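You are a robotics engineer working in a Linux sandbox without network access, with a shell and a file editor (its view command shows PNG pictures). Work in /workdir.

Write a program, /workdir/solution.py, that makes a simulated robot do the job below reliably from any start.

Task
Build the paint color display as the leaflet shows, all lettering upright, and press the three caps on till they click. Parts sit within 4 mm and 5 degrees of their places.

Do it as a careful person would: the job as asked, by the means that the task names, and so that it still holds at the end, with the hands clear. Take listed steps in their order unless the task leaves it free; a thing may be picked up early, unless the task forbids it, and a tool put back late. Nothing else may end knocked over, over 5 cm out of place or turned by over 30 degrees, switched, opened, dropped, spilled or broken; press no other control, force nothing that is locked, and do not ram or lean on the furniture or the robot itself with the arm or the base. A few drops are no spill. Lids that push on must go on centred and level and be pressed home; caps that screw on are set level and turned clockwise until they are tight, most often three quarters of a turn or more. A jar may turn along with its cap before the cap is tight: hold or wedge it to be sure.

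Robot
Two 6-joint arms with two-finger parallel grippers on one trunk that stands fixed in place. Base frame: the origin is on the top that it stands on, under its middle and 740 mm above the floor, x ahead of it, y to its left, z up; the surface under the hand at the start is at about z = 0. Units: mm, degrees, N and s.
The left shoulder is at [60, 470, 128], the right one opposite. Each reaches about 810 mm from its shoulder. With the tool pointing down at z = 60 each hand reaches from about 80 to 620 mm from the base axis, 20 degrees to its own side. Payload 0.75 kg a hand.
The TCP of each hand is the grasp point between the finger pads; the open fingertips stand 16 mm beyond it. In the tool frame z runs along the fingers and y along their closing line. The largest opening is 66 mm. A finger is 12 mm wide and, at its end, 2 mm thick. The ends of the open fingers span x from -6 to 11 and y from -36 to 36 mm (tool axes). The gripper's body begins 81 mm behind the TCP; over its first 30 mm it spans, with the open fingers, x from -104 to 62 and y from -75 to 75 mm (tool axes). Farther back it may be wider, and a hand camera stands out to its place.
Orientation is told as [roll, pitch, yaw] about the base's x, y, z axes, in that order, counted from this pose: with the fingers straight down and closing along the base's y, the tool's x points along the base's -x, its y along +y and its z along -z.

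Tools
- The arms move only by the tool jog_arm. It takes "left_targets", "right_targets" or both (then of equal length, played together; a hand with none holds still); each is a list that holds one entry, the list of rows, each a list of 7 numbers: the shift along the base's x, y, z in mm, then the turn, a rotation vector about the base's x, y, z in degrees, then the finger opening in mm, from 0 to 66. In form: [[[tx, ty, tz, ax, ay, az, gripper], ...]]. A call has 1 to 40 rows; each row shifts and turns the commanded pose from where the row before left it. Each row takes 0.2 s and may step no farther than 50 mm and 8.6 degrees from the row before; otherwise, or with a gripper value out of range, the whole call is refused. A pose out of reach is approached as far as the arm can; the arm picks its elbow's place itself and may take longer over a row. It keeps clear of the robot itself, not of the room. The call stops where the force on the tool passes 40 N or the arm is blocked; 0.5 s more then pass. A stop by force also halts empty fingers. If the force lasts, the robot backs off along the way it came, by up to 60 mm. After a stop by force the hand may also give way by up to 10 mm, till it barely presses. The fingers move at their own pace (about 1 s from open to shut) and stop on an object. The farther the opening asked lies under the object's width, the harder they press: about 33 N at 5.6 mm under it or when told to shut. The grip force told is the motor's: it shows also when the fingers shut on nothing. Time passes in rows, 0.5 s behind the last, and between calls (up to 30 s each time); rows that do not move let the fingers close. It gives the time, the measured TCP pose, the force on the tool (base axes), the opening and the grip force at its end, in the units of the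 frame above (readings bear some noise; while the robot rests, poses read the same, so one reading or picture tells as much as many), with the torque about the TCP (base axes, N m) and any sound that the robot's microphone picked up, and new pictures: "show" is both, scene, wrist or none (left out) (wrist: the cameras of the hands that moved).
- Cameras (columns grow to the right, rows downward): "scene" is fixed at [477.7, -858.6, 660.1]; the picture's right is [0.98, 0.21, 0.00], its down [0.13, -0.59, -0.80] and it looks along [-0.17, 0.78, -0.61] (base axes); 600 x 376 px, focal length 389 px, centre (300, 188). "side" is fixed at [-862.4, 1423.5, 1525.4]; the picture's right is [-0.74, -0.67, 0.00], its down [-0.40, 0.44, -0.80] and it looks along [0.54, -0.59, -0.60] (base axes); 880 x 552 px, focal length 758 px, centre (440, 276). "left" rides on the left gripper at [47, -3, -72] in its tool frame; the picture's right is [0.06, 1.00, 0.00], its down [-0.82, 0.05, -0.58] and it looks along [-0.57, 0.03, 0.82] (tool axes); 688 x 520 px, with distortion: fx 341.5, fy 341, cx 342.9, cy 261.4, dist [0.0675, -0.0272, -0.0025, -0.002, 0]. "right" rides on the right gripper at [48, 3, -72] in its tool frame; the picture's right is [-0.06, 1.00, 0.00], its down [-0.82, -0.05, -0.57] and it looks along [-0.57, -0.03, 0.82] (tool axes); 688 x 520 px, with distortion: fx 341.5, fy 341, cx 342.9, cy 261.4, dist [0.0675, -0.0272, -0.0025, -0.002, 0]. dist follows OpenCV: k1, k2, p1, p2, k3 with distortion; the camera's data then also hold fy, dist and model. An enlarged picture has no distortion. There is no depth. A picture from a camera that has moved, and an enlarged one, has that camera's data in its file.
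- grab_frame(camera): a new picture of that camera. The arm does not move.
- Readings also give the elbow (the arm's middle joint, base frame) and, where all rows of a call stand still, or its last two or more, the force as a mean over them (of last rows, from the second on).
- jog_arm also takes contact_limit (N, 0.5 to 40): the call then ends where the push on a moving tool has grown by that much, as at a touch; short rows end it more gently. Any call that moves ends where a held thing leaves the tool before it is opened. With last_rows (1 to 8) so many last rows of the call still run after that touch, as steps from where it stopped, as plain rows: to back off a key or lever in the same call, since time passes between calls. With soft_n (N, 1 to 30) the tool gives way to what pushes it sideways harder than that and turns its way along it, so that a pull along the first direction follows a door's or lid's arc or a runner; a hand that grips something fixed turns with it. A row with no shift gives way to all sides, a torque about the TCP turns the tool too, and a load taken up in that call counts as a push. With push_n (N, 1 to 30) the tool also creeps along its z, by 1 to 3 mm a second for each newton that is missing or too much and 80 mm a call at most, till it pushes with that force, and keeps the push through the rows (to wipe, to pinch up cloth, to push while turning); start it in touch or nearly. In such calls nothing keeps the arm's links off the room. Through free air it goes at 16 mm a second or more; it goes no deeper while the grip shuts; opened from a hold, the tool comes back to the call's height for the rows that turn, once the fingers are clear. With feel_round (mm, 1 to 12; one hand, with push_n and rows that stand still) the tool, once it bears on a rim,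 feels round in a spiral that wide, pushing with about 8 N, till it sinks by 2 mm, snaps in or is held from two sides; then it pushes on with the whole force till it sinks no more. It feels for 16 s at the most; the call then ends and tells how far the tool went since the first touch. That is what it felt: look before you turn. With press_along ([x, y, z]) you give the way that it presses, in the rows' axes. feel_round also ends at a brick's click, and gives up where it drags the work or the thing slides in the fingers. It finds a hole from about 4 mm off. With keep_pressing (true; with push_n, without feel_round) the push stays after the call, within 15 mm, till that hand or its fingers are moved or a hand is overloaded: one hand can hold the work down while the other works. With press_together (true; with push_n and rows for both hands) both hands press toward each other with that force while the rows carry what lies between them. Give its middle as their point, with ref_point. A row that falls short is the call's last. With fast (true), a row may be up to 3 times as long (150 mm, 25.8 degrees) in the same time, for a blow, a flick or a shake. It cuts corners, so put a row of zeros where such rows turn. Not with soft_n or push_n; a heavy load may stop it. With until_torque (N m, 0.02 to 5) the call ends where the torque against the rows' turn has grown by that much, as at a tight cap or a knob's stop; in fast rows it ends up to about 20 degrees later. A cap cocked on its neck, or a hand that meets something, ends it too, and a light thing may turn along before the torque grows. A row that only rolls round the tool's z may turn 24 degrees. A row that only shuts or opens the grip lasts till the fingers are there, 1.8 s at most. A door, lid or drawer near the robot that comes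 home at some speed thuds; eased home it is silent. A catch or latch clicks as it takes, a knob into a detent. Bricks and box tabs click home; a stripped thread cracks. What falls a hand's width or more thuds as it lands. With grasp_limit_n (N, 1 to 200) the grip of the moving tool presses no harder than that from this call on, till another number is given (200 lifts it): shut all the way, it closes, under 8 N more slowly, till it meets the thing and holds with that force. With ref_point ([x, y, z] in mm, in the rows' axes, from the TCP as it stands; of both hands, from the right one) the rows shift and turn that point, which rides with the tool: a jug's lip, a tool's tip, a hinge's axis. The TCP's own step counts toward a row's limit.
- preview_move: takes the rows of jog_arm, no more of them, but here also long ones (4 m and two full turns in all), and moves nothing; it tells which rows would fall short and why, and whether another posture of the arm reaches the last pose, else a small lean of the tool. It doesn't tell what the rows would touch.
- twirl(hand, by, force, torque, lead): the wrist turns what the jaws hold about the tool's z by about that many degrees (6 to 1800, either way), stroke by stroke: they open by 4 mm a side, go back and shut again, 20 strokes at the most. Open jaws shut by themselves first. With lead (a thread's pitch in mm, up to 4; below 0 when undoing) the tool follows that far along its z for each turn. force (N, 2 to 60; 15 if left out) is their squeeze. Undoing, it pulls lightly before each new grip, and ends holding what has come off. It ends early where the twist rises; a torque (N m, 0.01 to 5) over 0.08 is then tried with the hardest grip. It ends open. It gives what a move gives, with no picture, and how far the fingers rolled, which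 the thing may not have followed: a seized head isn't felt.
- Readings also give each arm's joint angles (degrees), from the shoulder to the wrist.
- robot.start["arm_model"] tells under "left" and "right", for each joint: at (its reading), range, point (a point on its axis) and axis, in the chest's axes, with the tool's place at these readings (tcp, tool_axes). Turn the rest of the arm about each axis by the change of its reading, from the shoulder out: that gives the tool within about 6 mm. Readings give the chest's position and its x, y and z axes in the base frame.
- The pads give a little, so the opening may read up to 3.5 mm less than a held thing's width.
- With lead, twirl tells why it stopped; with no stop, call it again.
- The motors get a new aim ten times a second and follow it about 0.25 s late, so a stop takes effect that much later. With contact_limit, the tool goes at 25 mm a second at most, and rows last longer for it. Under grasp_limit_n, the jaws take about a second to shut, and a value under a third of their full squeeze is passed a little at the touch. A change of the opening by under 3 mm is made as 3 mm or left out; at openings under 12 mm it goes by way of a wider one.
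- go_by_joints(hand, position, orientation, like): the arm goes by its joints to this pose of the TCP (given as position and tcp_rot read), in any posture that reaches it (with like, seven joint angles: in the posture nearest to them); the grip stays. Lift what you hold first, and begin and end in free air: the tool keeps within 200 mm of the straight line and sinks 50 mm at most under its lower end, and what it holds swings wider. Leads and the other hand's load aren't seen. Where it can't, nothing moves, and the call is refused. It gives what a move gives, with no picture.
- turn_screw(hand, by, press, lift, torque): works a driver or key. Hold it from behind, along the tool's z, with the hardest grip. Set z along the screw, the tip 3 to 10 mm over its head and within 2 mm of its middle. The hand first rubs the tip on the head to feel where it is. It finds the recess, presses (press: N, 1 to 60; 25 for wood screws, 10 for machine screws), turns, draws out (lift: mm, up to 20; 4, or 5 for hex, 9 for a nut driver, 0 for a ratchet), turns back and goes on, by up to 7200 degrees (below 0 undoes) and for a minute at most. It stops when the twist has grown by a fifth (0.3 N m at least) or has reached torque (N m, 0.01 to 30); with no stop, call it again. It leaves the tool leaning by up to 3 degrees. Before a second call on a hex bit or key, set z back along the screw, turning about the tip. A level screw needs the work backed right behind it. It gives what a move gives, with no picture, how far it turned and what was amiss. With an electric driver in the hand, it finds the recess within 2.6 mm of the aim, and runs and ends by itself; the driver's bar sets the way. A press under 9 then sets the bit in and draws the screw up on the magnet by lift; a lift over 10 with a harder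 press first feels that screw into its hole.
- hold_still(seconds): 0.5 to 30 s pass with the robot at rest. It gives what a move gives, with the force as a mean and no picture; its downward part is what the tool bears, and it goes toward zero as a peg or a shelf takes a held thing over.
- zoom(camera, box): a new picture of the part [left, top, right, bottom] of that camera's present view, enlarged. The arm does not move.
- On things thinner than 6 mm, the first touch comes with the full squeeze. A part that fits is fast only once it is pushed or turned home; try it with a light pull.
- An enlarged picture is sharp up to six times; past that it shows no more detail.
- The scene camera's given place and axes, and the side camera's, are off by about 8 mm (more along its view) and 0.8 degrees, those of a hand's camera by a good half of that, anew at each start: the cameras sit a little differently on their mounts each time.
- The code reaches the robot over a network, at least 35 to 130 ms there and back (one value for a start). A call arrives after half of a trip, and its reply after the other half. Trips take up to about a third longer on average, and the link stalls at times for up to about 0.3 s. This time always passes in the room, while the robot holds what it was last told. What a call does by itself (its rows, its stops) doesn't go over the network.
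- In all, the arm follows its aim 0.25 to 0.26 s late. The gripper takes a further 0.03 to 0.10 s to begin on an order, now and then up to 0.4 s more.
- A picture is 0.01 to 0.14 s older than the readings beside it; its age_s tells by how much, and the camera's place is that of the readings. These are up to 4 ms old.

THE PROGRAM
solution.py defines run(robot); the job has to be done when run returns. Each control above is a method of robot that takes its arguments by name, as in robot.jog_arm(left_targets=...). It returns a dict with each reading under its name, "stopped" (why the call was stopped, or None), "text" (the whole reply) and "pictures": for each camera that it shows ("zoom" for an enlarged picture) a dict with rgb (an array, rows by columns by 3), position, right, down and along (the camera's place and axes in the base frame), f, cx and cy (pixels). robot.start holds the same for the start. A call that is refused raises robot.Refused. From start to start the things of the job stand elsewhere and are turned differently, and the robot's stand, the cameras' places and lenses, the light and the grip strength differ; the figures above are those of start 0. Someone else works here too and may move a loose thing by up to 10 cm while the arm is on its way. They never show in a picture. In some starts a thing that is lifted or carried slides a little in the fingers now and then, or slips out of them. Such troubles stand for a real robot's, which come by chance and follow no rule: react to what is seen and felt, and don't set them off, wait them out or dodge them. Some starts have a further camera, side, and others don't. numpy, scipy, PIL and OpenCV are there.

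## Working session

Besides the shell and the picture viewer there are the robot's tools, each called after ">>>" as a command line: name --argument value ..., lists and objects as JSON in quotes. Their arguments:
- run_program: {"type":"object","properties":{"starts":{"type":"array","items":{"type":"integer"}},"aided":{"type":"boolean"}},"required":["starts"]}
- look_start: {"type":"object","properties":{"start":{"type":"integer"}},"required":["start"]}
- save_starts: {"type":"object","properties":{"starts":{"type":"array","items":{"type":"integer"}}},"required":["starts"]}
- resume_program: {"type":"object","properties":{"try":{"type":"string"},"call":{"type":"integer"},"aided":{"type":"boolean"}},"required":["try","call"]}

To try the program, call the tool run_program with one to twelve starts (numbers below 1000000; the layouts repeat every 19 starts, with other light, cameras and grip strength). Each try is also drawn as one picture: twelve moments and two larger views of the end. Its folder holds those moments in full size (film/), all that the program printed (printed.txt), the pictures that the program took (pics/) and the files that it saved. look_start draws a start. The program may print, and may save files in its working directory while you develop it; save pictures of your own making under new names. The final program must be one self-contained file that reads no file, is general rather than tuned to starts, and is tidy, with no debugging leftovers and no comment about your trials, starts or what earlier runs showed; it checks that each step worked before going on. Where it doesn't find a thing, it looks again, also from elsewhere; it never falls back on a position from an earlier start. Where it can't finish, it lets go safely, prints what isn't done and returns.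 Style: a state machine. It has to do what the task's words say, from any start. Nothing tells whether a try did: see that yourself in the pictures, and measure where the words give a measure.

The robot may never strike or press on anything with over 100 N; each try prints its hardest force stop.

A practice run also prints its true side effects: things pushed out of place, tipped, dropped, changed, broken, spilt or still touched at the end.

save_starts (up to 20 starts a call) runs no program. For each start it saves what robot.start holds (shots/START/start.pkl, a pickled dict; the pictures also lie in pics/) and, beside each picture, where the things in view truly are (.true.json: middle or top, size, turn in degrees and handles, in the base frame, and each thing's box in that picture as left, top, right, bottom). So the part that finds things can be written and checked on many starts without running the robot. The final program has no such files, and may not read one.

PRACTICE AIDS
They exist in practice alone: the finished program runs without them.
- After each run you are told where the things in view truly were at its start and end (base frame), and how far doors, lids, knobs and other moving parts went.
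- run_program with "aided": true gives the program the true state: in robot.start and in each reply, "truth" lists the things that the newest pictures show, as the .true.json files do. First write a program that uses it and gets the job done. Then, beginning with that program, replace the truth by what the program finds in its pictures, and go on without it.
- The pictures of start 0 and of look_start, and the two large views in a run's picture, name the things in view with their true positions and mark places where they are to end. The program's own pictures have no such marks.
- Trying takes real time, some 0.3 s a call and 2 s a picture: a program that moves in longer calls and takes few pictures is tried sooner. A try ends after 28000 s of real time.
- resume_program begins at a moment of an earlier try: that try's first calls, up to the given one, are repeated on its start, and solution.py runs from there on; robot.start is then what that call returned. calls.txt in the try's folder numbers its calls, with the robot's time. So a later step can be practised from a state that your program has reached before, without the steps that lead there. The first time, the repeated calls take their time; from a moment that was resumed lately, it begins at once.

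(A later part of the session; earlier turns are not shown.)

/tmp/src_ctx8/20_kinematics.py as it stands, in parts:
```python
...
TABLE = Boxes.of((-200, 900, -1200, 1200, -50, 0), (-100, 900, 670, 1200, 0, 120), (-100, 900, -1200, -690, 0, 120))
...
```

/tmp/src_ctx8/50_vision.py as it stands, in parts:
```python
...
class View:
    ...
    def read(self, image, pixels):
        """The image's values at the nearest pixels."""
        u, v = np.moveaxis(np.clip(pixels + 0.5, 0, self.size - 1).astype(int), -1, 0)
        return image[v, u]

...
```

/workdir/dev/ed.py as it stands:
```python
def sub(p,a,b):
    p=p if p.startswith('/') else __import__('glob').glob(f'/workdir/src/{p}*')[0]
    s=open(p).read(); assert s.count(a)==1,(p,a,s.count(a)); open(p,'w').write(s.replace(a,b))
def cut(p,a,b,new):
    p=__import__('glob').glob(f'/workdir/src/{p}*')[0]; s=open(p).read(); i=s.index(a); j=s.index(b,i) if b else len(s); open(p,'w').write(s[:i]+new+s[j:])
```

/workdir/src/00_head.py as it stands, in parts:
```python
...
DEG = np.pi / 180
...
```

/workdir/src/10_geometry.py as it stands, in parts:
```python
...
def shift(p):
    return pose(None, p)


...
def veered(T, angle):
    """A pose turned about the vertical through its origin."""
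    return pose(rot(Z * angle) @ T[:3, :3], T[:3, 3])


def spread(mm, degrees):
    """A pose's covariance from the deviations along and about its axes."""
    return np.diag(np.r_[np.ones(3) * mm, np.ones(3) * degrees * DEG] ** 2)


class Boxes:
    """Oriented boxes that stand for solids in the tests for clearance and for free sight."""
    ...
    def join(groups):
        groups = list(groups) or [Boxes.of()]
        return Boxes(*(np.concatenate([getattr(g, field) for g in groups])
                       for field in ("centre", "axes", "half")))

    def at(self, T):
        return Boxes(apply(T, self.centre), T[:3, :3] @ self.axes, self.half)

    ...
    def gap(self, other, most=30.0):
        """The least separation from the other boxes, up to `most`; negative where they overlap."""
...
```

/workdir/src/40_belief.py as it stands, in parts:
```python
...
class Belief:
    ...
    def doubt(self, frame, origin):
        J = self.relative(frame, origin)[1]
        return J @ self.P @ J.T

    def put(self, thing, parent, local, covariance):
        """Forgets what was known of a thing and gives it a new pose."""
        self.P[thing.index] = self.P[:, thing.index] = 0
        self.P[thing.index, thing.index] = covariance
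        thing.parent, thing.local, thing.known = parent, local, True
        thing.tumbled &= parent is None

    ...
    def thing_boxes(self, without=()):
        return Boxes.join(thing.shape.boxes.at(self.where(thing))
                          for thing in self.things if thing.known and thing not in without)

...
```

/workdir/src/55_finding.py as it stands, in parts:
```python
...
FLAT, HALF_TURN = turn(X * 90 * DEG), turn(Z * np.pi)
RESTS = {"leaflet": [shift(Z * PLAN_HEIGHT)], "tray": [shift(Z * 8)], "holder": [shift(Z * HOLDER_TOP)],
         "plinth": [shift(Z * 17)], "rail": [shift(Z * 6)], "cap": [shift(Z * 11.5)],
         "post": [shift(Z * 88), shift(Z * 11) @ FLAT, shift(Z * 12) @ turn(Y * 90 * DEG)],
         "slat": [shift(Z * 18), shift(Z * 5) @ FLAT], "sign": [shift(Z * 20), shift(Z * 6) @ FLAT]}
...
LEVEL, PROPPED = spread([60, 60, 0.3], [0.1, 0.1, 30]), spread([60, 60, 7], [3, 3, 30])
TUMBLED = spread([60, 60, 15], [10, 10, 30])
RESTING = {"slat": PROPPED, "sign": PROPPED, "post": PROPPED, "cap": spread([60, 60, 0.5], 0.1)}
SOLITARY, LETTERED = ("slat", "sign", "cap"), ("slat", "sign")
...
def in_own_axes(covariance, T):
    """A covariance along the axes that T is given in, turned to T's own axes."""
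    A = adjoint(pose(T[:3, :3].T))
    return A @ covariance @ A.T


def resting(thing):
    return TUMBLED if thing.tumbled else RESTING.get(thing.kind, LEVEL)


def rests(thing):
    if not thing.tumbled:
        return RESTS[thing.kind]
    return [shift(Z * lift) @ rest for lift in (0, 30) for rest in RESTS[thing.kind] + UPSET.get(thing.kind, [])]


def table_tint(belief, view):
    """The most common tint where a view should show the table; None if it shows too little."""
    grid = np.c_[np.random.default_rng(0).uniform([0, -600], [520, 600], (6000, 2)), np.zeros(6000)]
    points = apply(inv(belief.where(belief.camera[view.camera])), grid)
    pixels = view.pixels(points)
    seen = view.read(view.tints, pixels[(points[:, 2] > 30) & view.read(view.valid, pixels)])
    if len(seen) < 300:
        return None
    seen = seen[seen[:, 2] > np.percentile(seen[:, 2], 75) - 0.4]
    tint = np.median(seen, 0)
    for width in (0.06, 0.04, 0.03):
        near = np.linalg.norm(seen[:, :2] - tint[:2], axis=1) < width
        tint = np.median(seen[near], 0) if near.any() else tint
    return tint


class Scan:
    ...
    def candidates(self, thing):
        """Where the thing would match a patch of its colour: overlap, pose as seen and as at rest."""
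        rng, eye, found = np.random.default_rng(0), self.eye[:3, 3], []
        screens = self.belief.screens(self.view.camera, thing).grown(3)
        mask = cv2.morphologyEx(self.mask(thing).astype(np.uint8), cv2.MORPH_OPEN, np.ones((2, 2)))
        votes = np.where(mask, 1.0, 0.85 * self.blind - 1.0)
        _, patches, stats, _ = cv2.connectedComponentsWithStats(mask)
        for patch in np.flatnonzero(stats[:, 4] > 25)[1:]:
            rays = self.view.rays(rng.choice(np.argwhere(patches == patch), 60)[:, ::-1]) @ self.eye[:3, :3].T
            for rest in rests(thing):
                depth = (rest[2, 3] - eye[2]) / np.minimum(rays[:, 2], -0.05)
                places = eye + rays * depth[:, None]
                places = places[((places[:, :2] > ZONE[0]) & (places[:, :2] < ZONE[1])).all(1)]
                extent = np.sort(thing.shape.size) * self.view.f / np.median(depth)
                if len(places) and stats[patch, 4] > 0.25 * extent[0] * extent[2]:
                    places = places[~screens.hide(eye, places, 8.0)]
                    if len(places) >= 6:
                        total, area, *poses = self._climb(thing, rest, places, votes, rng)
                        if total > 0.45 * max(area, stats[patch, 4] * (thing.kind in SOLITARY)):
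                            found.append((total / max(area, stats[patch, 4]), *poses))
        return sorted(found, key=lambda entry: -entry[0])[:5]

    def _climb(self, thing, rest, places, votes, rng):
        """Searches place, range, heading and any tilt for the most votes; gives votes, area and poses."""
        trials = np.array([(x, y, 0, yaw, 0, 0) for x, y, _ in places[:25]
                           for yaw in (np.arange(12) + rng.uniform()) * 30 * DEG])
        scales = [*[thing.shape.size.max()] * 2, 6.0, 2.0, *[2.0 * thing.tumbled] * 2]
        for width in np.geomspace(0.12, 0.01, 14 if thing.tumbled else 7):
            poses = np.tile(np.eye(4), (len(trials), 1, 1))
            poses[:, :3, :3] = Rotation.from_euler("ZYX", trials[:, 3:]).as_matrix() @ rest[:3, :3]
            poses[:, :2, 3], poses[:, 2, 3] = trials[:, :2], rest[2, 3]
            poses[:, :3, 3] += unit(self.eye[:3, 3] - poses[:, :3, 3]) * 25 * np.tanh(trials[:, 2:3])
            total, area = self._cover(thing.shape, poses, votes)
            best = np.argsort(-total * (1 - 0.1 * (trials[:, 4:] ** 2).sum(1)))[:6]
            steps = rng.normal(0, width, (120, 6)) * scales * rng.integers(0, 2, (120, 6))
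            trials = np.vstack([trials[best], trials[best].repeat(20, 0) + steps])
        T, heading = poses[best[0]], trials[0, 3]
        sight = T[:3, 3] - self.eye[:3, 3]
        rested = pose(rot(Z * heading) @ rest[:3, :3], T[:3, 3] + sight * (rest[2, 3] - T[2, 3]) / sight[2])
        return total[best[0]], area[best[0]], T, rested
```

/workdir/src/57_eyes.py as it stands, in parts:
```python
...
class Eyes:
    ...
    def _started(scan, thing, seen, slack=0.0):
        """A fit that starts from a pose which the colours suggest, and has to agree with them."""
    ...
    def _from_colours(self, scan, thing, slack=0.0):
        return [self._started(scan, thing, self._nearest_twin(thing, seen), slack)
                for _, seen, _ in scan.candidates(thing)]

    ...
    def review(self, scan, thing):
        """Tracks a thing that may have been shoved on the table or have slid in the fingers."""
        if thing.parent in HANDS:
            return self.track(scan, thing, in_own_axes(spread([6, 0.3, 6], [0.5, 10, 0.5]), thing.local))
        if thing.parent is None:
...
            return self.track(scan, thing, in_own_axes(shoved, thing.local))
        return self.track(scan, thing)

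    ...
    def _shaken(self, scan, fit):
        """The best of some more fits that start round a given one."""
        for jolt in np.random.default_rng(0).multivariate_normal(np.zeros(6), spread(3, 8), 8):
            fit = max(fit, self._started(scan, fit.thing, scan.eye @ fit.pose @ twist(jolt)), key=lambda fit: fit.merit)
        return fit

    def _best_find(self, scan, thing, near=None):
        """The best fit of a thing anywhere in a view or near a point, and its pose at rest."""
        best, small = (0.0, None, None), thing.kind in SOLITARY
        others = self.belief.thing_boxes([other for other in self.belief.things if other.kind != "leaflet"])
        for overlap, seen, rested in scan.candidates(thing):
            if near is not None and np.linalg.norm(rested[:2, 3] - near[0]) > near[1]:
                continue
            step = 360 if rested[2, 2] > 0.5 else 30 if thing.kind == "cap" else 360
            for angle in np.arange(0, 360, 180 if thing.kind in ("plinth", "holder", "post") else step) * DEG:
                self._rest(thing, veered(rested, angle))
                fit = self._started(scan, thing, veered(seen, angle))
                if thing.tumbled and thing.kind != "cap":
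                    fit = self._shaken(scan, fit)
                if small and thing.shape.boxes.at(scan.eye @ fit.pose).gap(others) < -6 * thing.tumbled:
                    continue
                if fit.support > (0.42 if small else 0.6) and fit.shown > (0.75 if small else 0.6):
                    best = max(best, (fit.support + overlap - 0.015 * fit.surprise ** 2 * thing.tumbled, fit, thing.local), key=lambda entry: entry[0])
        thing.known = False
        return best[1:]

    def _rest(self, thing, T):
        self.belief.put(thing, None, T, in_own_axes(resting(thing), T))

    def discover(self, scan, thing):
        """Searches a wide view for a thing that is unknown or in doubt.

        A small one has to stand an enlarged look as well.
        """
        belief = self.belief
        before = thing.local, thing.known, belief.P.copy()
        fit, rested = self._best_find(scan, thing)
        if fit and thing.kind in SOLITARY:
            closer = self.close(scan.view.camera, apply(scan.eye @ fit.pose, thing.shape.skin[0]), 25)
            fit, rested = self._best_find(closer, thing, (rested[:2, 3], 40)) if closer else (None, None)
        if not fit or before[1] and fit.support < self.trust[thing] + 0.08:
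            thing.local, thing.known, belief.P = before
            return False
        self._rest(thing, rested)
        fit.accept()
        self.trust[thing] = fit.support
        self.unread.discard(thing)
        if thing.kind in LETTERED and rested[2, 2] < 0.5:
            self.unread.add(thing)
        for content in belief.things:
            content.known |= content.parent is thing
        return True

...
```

View /tmp/m.png

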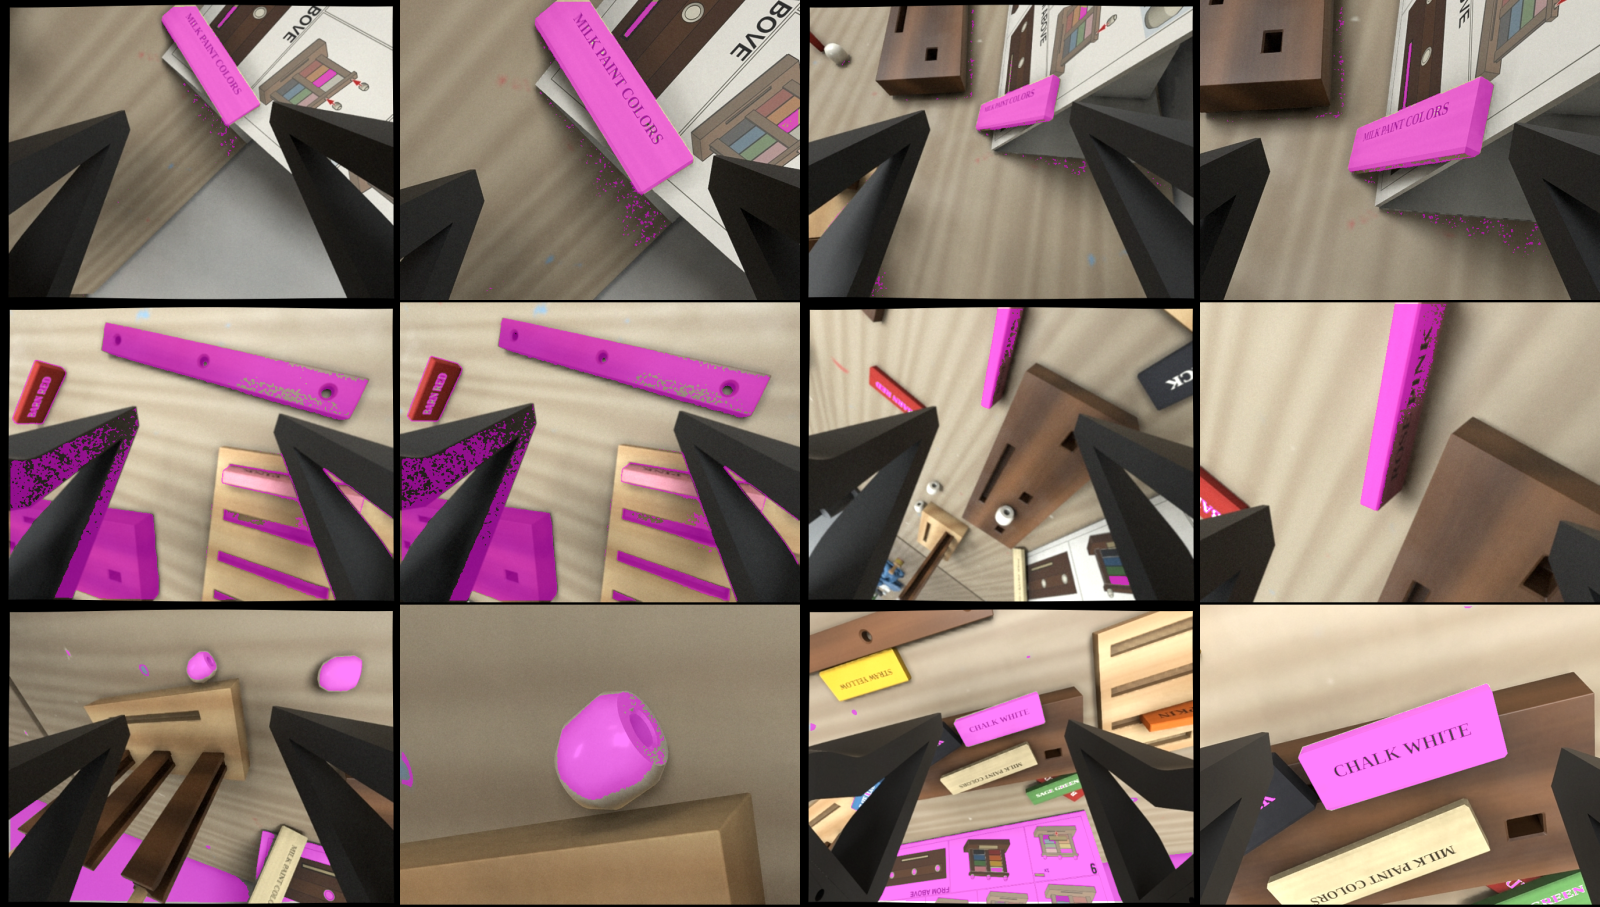

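```bash
cd /workdir; cat > /tmp/e.py <<'EOF'
exec(open('/workdir/dev/ed.py').read())
cut('57','    def _best_find','    def _rest(','''    def _oddness(self, thing, T):
        """How unlikely it is that a tumbled part lies so: askew, in the air, or sunk into something."""
        boxes, things = thing.shape.boxes.at(T), self.belief.things
        slotted = [other for other in things if other.kind in ("tray", "holder")]
        to_hard, to_any = (boxes.gap(Boxes.join([TABLE, self.belief.thing_boxes([thing, *without])]))
                           for without in (slotted, []))
        return 0.1 * (max(to_any, -to_hard) / 8) ** 2 + 0.5 * (1 - abs(thing.local[2, :3] @ T[2, :3]))

    def _best_find(self, scan, thing, near=None):
        """The best fit of a thing anywhere in a view or near a point, and its pose at rest."""
        best, small = (0.0, None, None), thing.kind in SOLITARY
        leaflet = self.belief.thing_boxes([other for other in self.belief.things if other.kind != "leaflet"])
        for overlap, seen, rested in scan.candidates(thing):
            if near is not None and np.linalg.norm(rested[:2, 3] - near[0]) > near[1]:
                continue
            headings = 2 if thing.kind in ("plinth", "holder", "post") else 1
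            for angle in np.arange(0, 360, 30 if thing.kind == "cap" and rested[2, 2] < 0.5 else 360 / headings):
                self._rest(thing, veered(rested, angle * DEG))
                fit = self._started(scan, thing, veered(seen, angle * DEG))
                if thing.tumbled and thing.kind != "cap":
                    fit = self._shaken(scan, fit)
                T = scan.eye @ fit.pose
                if small and thing.shape.boxes.at(T).gap(leaflet) < -8 * thing.tumbled:
                    continue
                if fit.support > (0.42 if small else 0.6) and fit.shown > (0.75 if small else 0.6):
                    worth = fit.support + overlap - (self._oddness(thing, T) if thing.tumbled else 0)
                    best = max(best, (worth, fit, thing.local), key=lambda entry: entry[0])
        thing.known = False
        return best[1:]

''')
cut('55','def rests(thing)','def table_tint','''def rests(thing):
    """The poses to search a thing in, each with whether it may be tilted."""
    if not thing.tumbled:
        return [(rest, False) for rest in RESTS[thing.kind]]
    return [(shift(Z * lift) @ rest, tilted) for rest in RESTS[thing.kind] + UPSET.get(thing.kind, [])
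            for lift in (0, 30) for tilted in {False, thing.kind != "cap"}]


''')
sub('55','for rest in rests(thing):','for rest, tilted in rests(thing):')
sub('55','self._climb(thing, rest, places, votes, rng)','self._climb(thing, rest, tilted, places, votes, rng)')
sub('55','def _climb(self, thing, rest, places,','def _climb(self, thing, rest, tilted, places,')
sub('55','[2.0 * thing.tumbled]','[2.0 * tilted]')
sub('55','14 if thing.tumbled else 7','14 if tilted else 7')
sub('55','-entry[0])[:5]','-entry[0])[:10 if thing.tumbled else 5]')
EOF
python /tmp/e.py; python dev/tdrop.py | awk '{$3="";print}' | sed 's/\[[^]]*\] t/t/' | cut -c1-70 | paste - - 
```

```text
62.0.0 sign  t90 err [-2. 2. 2.] tilt 93 sup 0.82 3.9s	62.0.1 sign  t90 err [-1. 2. 3.] tilt 89 sup 0.81 4.7s
62.1.0 rail  t180 err [-1. 3. -1.] tilt 0 sup 0.95 3.6s	62.1.1 rail  t180 err [-4. 4. -2.] tilt 0 sup 0.82 3.3s
62.2.0 cap  t90 err [1. 3. 1.] tilt 90 sup 0.81 3.2s	62.2.1 cap  t90 err [1. 3. 1.] tilt 90 sup 0.80 2.6s
62.3.0 cap  t0 err [2. 3. 1.] tilt 4 sup 0.79 2.5s	62.3.1 cap  t0 err [ 3. 4. -1.] tilt 1 sup 0.73 2.9s
65.0.0 sign  t77 NOT FOUND 2.0s	65.0.1 sign  t77 NOT FOUND 1.8s
65.1.0 rail  t0 NOT FOUND 3.4s	65.1.1 rail  t0 err [-2. 5. 1.] tilt 0 sup 0.77 2.9s
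65.2.0 cap  t90 err [1. 5. 2.] tilt 90 sup 0.86 1.6s	65.2.1 cap  t90 err [1. 5. 1.] tilt 92 sup 0.90 1.8s
65.4.0 cap  t90 err [1. 3. 2.] tilt 90 sup 0.82 3.5s	65.4.1 cap  t90 NOT FOUND 2.3s
65.5.0 red  t90 err [ 2. 2. -3.] tilt 97 sup 0.79 5.9s	65.5.1 red  t90 err [-0. 4. 0.] tilt 96 sup 0.84 5.3s
65.6.0 black  t67 err [-19. 2. 30.] tilt 13 sup 0.48 6.1s	65.6.1 black  t67 err [-15. 2. 35.] tilt 17 sup 0.61 5.7s
65.7.0 orange  t85 err [-12. 8. 30.] tilt 28 sup 0.53 5.5s	65.7.1 orange  t85 err [-1. 5. -2.] tilt 102 sup 0.79 5.5s
65.8.0 blue  t117 err [-3. 3. -0.] tilt 68 sup 0.65 5.8s	65.8.1 blue  t117 err [-5. 5. -2.] tilt 112 sup 0.75 5.2s
65.9.0 white  t90 err [-2. 3. 1.] tilt 94 sup 0.63 4.9s	65.9.1 white  t90 err [-3. 2. -2.] tilt 90 sup 0.73 5.3s
65.10.0 pink  t0 err [0. 4. 1.] tilt 2 sup 0.75 3.3s	65.10.1 pink  t0 err [ -4. -8. -15.] tilt 2 sup 0.60 3.1s
65.11.0 post  t90 err [ 0. 6. -13.] tilt 89 sup 0.63 8.5s	65.11.1 post  t90 err [ 3. -0. -8.] tilt 90 sup 0.65 7.0s
65.12.0 post  t90 err [-1. 3. 5.] tilt 91 sup 0.81 5.2s	65.12.1 post  t90 err [1. 3. 3.] tilt 90 sup 0.80 8.7s
65.13.0 post  t0 NOT FOUND 6.7s	65.13.1 post  t0 err [134. -22. -73.] tilt 91 sup 0.72 7.1s
66.0.0 sign  t0 err [-1. -0. 1.] tilt 0 sup 0.80 3.5s	66.0.1 sign  t0 err [-5. 4. -1.] tilt 11 sup 0.81 3.7s
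66.1.0 rail  t180 err [-3. 0. -2.] tilt 1 sup 0.66 3.3s	66.1.1 rail  t180 err [-1. 1. 0.] tilt 1 sup 0.89 2.4s
66.2.0 cap  t90 err [-8. -1. 2.] tilt 90 sup 0.80 3.8s	66.2.1 cap  t90 err [-8. -0. 1.] tilt 90 sup 0.84 3.2s
66.3.0 cap  t158 err [-5. -0. 3.] tilt 158 sup 0.79 2.6s	66.3.1 cap  t158 err [-4. -1. 2.] tilt 158 sup 0.89 3.0s
66.9.0 yellow  t90 err [-1. 1. -1.] tilt 90 sup 0.98 4.4s	66.9.1 yellow  t90 err [-2. 3. 0.] tilt 87 sup 0.83 5.4s
66.10.0 green  t90 err [ 0. -0. -0.] tilt 91 sup 0.70 5.4s	66.10.1 green  t90 err [ 2. 2. -4.] tilt 95 sup 0.80 5.2s
66.11.0 white  t90 err [-1. 1. 1.] tilt 90 sup 0.87 6.0s	66.11.1 white  t90 err [ 0. 2. -2.] tilt 94 sup 0.82 4.1s
66.12.0 pink  t0 err [ 1. -1. 0.] tilt 2 sup 0.80 3.5s	66.12.1 pink  t0 err [ 0. -0. 1.] tilt 2 sup 0.75 4.4s
66.13.0 post  t104 err [-96. 102. -8.] tilt 87 sup 0.64 6.5s	66.13.1 post  t104 err [-5. 2. 1.] tilt 105 sup 0.70 8.0s
66.14.0 post  t70 err [-3. -0. -1.] tilt 71 sup 0.74 8.2s	66.14.1 post  t70 err [-3. -0. -2.] tilt 71 sup 0.81 6.4s
66.15.0 post  t90 err [-5. -3. 2.] tilt 90 sup 0.83 7.6s	66.15.1 post  t90 err [-4. -2. 1.] tilt 89 sup 0.73 7.0s
```

```bash
cd /workdir; cat > /tmp/e.py <<'EOF'
exec(open('/workdir/dev/ed.py').read())
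cut('55','def resting(thing)','def table_tint','''def rests(thing):
    """The poses to search a thing in, each with how closely it keeps to it."""
    if not thing.tumbled:
        return [(rest, RESTING.get(thing.kind, LEVEL)) for rest in RESTS[thing.kind]]
    ways = [(0, LEVEL), (25, RAISED)] + [(0, TILTED), (30, TILTED)] * (thing.kind != "cap")
    return [(shift(Z * lift) @ rest, leeway)
            for rest in RESTS[thing.kind] + UPSET.get(thing.kind, []) for lift, leeway in ways]


''')
sub('55','TUMBLED = spread([60, 60, 15], [10, 10, 30])','RAISED, TILTED = spread([60, 60, 12], [1, 1, 30]), spread([60, 60, 15], [10, 10, 30])')
sub('55','for rest, tilted in rests(thing):','for rest, leeway in rests(thing):')
sub('55','self._climb(thing, rest, tilted, places, votes, rng)','self._climb(thing, rest, leeway is TILTED, places, votes, rng)')
sub('55','found.append((total / max(area, stats[patch, 4]), *poses))','found.append((total / max(area, stats[patch, 4]), *poses, leeway))')
sub('55','[:10 if thing.tumbled else 5]','[:12 if thing.tumbled else 5]')
sub('55','"slat": [shift(Z * 18), shift(Z * 5) @ FLAT], "sign": [shift(Z * 20), shift(Z * 6) @ FLAT]}','"slat": [shift(Z * 18), shift(Z * 5) @ FLAT], "sign": [shift(Z * 20), shift(Z * 5) @ FLAT]}')
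sub('55','ways = [(0, LEVEL), (25','ways = [(0, LEVEL + spread([0, 0, 2], 0)), (25')
sub('57','for _, seen, _ in scan.candidates(thing)]','for _, seen, _, _ in scan.candidates(thing)]')
sub('57','''            shoved = spread([45, 45, 0.3], [0.1, 0.1, 25]) + resting(thing) * np.diag([0, 0, 1, 1, 1, 0])''',
'''            leeway = TILTED if thing.tumbled else RESTING.get(thing.kind, LEVEL)
            shoved = spread([45, 45, 0.3], [0.1, 0.1, 25]) + leeway * np.diag([0, 0, 1, 1, 1, 0])''')
cut('57','    def _oddness','    def discover','''    def _oddness(self, thing, T):
        """How unlikely it is that a tumbled part lies so: askew, in the air, or sunk into table or plinth."""
        boxes, parts = thing.shape.boxes.at(T), [other for other in self.belief.things if other.kind != "plinth"]
        to_firm, to_any = (boxes.gap(Boxes.join([TABLE, self.belief.thing_boxes(without)])) for without in (parts, [thing]))
        return 0.1 * (max(to_any, -to_firm) / 8) ** 2 + 0.5 * (1 - abs(thing.local[2, :3] @ T[2, :3]))

    def _best_find(self, scan, thing, near=None):
        """The best fit of a thing anywhere in a view or near a point, and its pose at rest with its doubt."""
        belief, best, small = self.belief, (0.0, None, None), thing.kind in SOLITARY
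        leaflet = belief.thing_boxes([other for other in belief.things if other.kind != "leaflet"])
        for overlap, seen, rested, leeway in scan.candidates(thing):
            if near is not None and np.linalg.norm(rested[:2, 3] - near[0]) > near[1]:
                continue
            headings = 2 if thing.kind in ("plinth", "holder", "post") else 1
            for angle in np.arange(0, 360, 30 if thing.kind == "cap" and rested[2, 2] < 0.5 else 360 / headings) * DEG:
                rest = veered(rested, angle), in_own_axes(leeway, veered(rested, angle))
                belief.put(thing, None, *rest)
                fit = self._started(scan, thing, veered(seen, angle))
                if thing.tumbled and thing.kind != "cap":
                    fit = self._shaken(scan, fit)
                T = scan.eye @ fit.pose
                if small and thing.shape.boxes.at(T).gap(leaflet) < -8 * thing.tumbled:
                    continue
                if fit.support > (0.42 if small else 0.6) and fit.shown > (0.75 if small else 0.6):
                    worth = fit.support + overlap - (self._oddness(thing, T) if thing.tumbled else 0)
                    best = max(best, (worth, fit, rest), key=lambda entry: entry[0])
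        thing.known = False
        return best[1:]

''')
sub('57','''        fit, rested = self._best_find(scan, thing)
''','''        fit, rest = self._best_find(scan, thing)
''')
sub('57','''            fit, rested = self._best_find(closer, thing, (rested[:2, 3], 40)) if''','''            fit, rest = self._best_find(closer, thing, (rest[0][:2, 3], 40)) if''')
sub('57','''        self._rest(thing, rested)
''','''        belief.put(thing, None, *rest)
''')
sub('57','and rested[2, 2] < 0.5:\n            self.unread','and (thing.tumbled or thing.local[2, 2] < 0.5):\n            self.unread')
sub('57','spread(3, 8), 8):','spread(3, 8), 6):')
EOF
python /tmp/e.py; python dev/tdrop.py | awk '{$3="";print}' | sed 's/\[[^]]*\] t/t/' | cut -c1-70 | paste - - 
```

```text
62.0.0 sign  t90 err [-2. 2. 2.] tilt 93 sup 0.82 3.2s	62.0.1 sign  t90 err [-1. 2. 3.] tilt 89 sup 0.81 3.7s
62.1.0 rail  t180 err [-1. 3. -0.] tilt 0 sup 0.94 3.5s	62.1.1 rail  t180 err [-2. 3. -1.] tilt 0 sup 0.80 3.4s
62.2.0 cap  t90 err [1. 3. 1.] tilt 90 sup 0.81 3.2s	62.2.1 cap  t90 err [1. 3. 1.] tilt 90 sup 0.81 2.6s
62.3.0 cap  t0 err [ 4. 3. -3.] tilt 0 sup 0.61 2.9s	62.3.1 cap  t0 err [ 3. 4. -1.] tilt 0 sup 0.69 2.4s
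65.0.0 sign  t77 NOT FOUND 1.6s	65.0.1 sign  t77 NOT FOUND 1.5s
65.1.0 rail  t0 err [-1. 13. -5.] tilt 6 sup 0.80 2.8s	65.1.1 rail  t0 err [-2. 5. 1.] tilt 0 sup 0.77 1.8s
65.2.0 cap  t90 err [1. 5. 1.] tilt 90 sup 0.86 1.4s	65.2.1 cap  t90 err [0. 5. 1.] tilt 90 sup 0.88 1.4s
65.4.0 cap  t90 err [2. 3. 1.] tilt 90 sup 0.77 3.2s	65.4.1 cap  t90 NOT FOUND 2.4s
65.5.0 red  t90 err [-0. 2. -3.] tilt 83 sup 0.78 3.9s	65.5.1 red  t90 err [-0. 4. 0.] tilt 96 sup 0.84 4.1s
65.6.0 black  t67 err [-2. 5. 1.] tilt 112 sup 0.94 4.4s	65.6.1 black  t67 err [-1. 6. 1.] tilt 113 sup 0.81 4.0s
65.7.0 orange  t85 err [-3. 6. 1.] tilt 98 sup 0.75 3.9s	65.7.1 orange  t85 err [-1. 5. -2.] tilt 102 sup 0.79 4.0s
65.8.0 blue  t117 err [-3. 3. 0.] tilt 68 sup 0.65 4.2s	65.8.1 blue  t117 err [-4. 2. -2.] tilt 114 sup 0.74 4.2s
65.9.0 white  t90 err [-1. 3. 0.] tilt 90 sup 0.56 5.6s	65.9.1 white  t90 err [-3. 2. -2.] tilt 90 sup 0.73 5.7s
65.10.0 pink  t0 err [0. 4. 1.] tilt 2 sup 0.75 2.8s	65.10.1 pink  t0 err [-0. 5. 2.] tilt 0 sup 0.55 2.4s
65.11.0 post  t90 err [1. 4. 2.] tilt 90 sup 0.63 7.3s	65.11.1 post  t90 err [ 3. -0. -7.] tilt 90 sup 0.65 6.3s
65.12.0 post  t90 err [-1. 3. 5.] tilt 91 sup 0.81 3.7s	65.12.1 post  t90 err [1. 3. 3.] tilt 90 sup 0.80 7.2s
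65.13.0 post  t0 NOT FOUND 6.2s	65.13.1 post  t0 err [134. -22. -73.] tilt 91 sup 0.72 7.3s
66.0.0 sign  t0 err [-1. -0. 1.] tilt 0 sup 0.80 3.0s	66.0.1 sign  t0 err [-5. 4. -1.] tilt 11 sup 0.80 3.6s
66.1.0 rail  t180 err [-3. 1. -1.] tilt 1 sup 0.67 4.3s	66.1.1 rail  t180 err [-1. -0. -1.] tilt 0 sup 0.89 2.9s
66.2.0 cap  t90 err [-8. -1. 1.] tilt 90 sup 0.78 8.8s	66.2.1 cap  t90 err [-8. -0. 1.] tilt 90 sup 0.83 4.5s
66.3.0 cap  t158 err [-5. -1. 1.] tilt 158 sup 0.88 2.0s	66.3.1 cap  t158 err [-4. -1. 1.] tilt 158 sup 0.87 2.4s
66.9.0 yellow  t90 err [-1. 1. -0.] tilt 90 sup 0.98 3.5s	66.9.1 yellow  t90 err [-2. 2. 1.] tilt 87 sup 0.83 3.6s
66.10.0 green  t90 err [ 0. -0. -0.] tilt 91 sup 0.70 3.7s	66.10.1 green  t90 err [ 2. 2. -4.] tilt 95 sup 0.79 3.9s
66.11.0 white  t90 err [-1. 1. 1.] tilt 90 sup 0.87 4.9s	66.11.1 white  t90 err [ 0. 2. -2.] tilt 94 sup 0.80 3.1s
66.12.0 pink  t0 err [ 1. -1. 0.] tilt 2 sup 0.80 3.5s	66.12.1 pink  t0 err [0. 0. 2.] tilt 4 sup 0.77 3.3s
66.13.0 post  t104 err [-96. 102. -8.] tilt 87 sup 0.64 7.7s	66.13.1 post  t104 err [-5. 2. 1.] tilt 105 sup 0.70 6.5s
66.14.0 post  t70 err [-3. -0. -1.] tilt 71 sup 0.75 7.7s	66.14.1 post  t70 err [-3. -0. -2.] tilt 71 sup 0.81 6.4s
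66.15.0 post  t90 err [-5. -3. 2.] tilt 90 sup 0.83 7.4s	66.15.1 post  t90 err [-5. -2. 1.] tilt 90 sup 0.66 7.7s
```

```bash
cd /workdir; diff <(cat /tmp/src_ctx8/[0-9]*.py) <(cat src/[0-9]*.py) | grep -c '^[<>]'; python -c "exec(open('dev/lib.py').read()); print('loads')"; sed -n '/^# The ways in which/,/^def table_tint/p' src/55*
```

```text
131
loads
# The ways in which each kind can rest on the table, and how closely it then keeps to them.
FLAT, HALF_TURN = turn(X * 90 * DEG), turn(Z * np.pi)
RESTS = {"leaflet": [shift(Z * PLAN_HEIGHT)], "tray": [shift(Z * 8)], "holder": [shift(Z * HOLDER_TOP)],
         "plinth": [shift(Z * 17)], "rail": [shift(Z * 6)], "cap": [shift(Z * 11.5)],
         "post": [shift(Z * 88), shift(Z * 11) @ FLAT, shift(Z * 12) @ turn(Y * 90 * DEG)],
         "slat": [shift(Z * 18), shift(Z * 5) @ FLAT], "sign": [shift(Z * 20), shift(Z * 5) @ FLAT]}
UPSET = {"cap": [shift(Z * 11.5) @ FLAT, shift(Z * 12) @ turn(X * 158 * DEG)], "rail": [shift(Z * 14) @ FLAT]}
LEVEL, PROPPED = spread([60, 60, 0.3], [0.1, 0.1, 30]), spread([60, 60, 7], [3, 3, 30])
RAISED, TILTED = spread([60, 60, 12], [1, 1, 30]), spread([60, 60, 15], [10, 10, 30])
RESTING = {"slat": PROPPED, "sign": PROPPED, "post": PROPPED, "cap": spread([60, 60, 0.5], 0.1)}
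SOLITARY, LETTERED = ("slat", "sign", "cap"), ("slat", "sign")
ZONE = np.array([[-20, -640], [700, 640]])


def in_own_axes(covariance, T):
    """A covariance along the axes that T is given in, turned to T's own axes."""
    A = adjoint(pose(T[:3, :3].T))
    return A @ covariance @ A.T


def rests(thing):
    """The poses to search a thing in, each with how closely it keeps to it."""
    if not thing.tumbled:
        return [(rest, RESTING.get(thing.kind, LEVEL)) for rest in RESTS[thing.kind]]
    ways = [(0, LEVEL + spread([0, 0, 2], 0)), (25, RAISED)] + [(0, TILTED), (30, TILTED)] * (thing.kind != "cap")
    return [(shift(Z * lift) @ rest, leeway)
            for rest in RESTS[thing.kind] + UPSET.get(thing.kind, []) for lift, leeway in ways]


def table_tint(belief, view):
```

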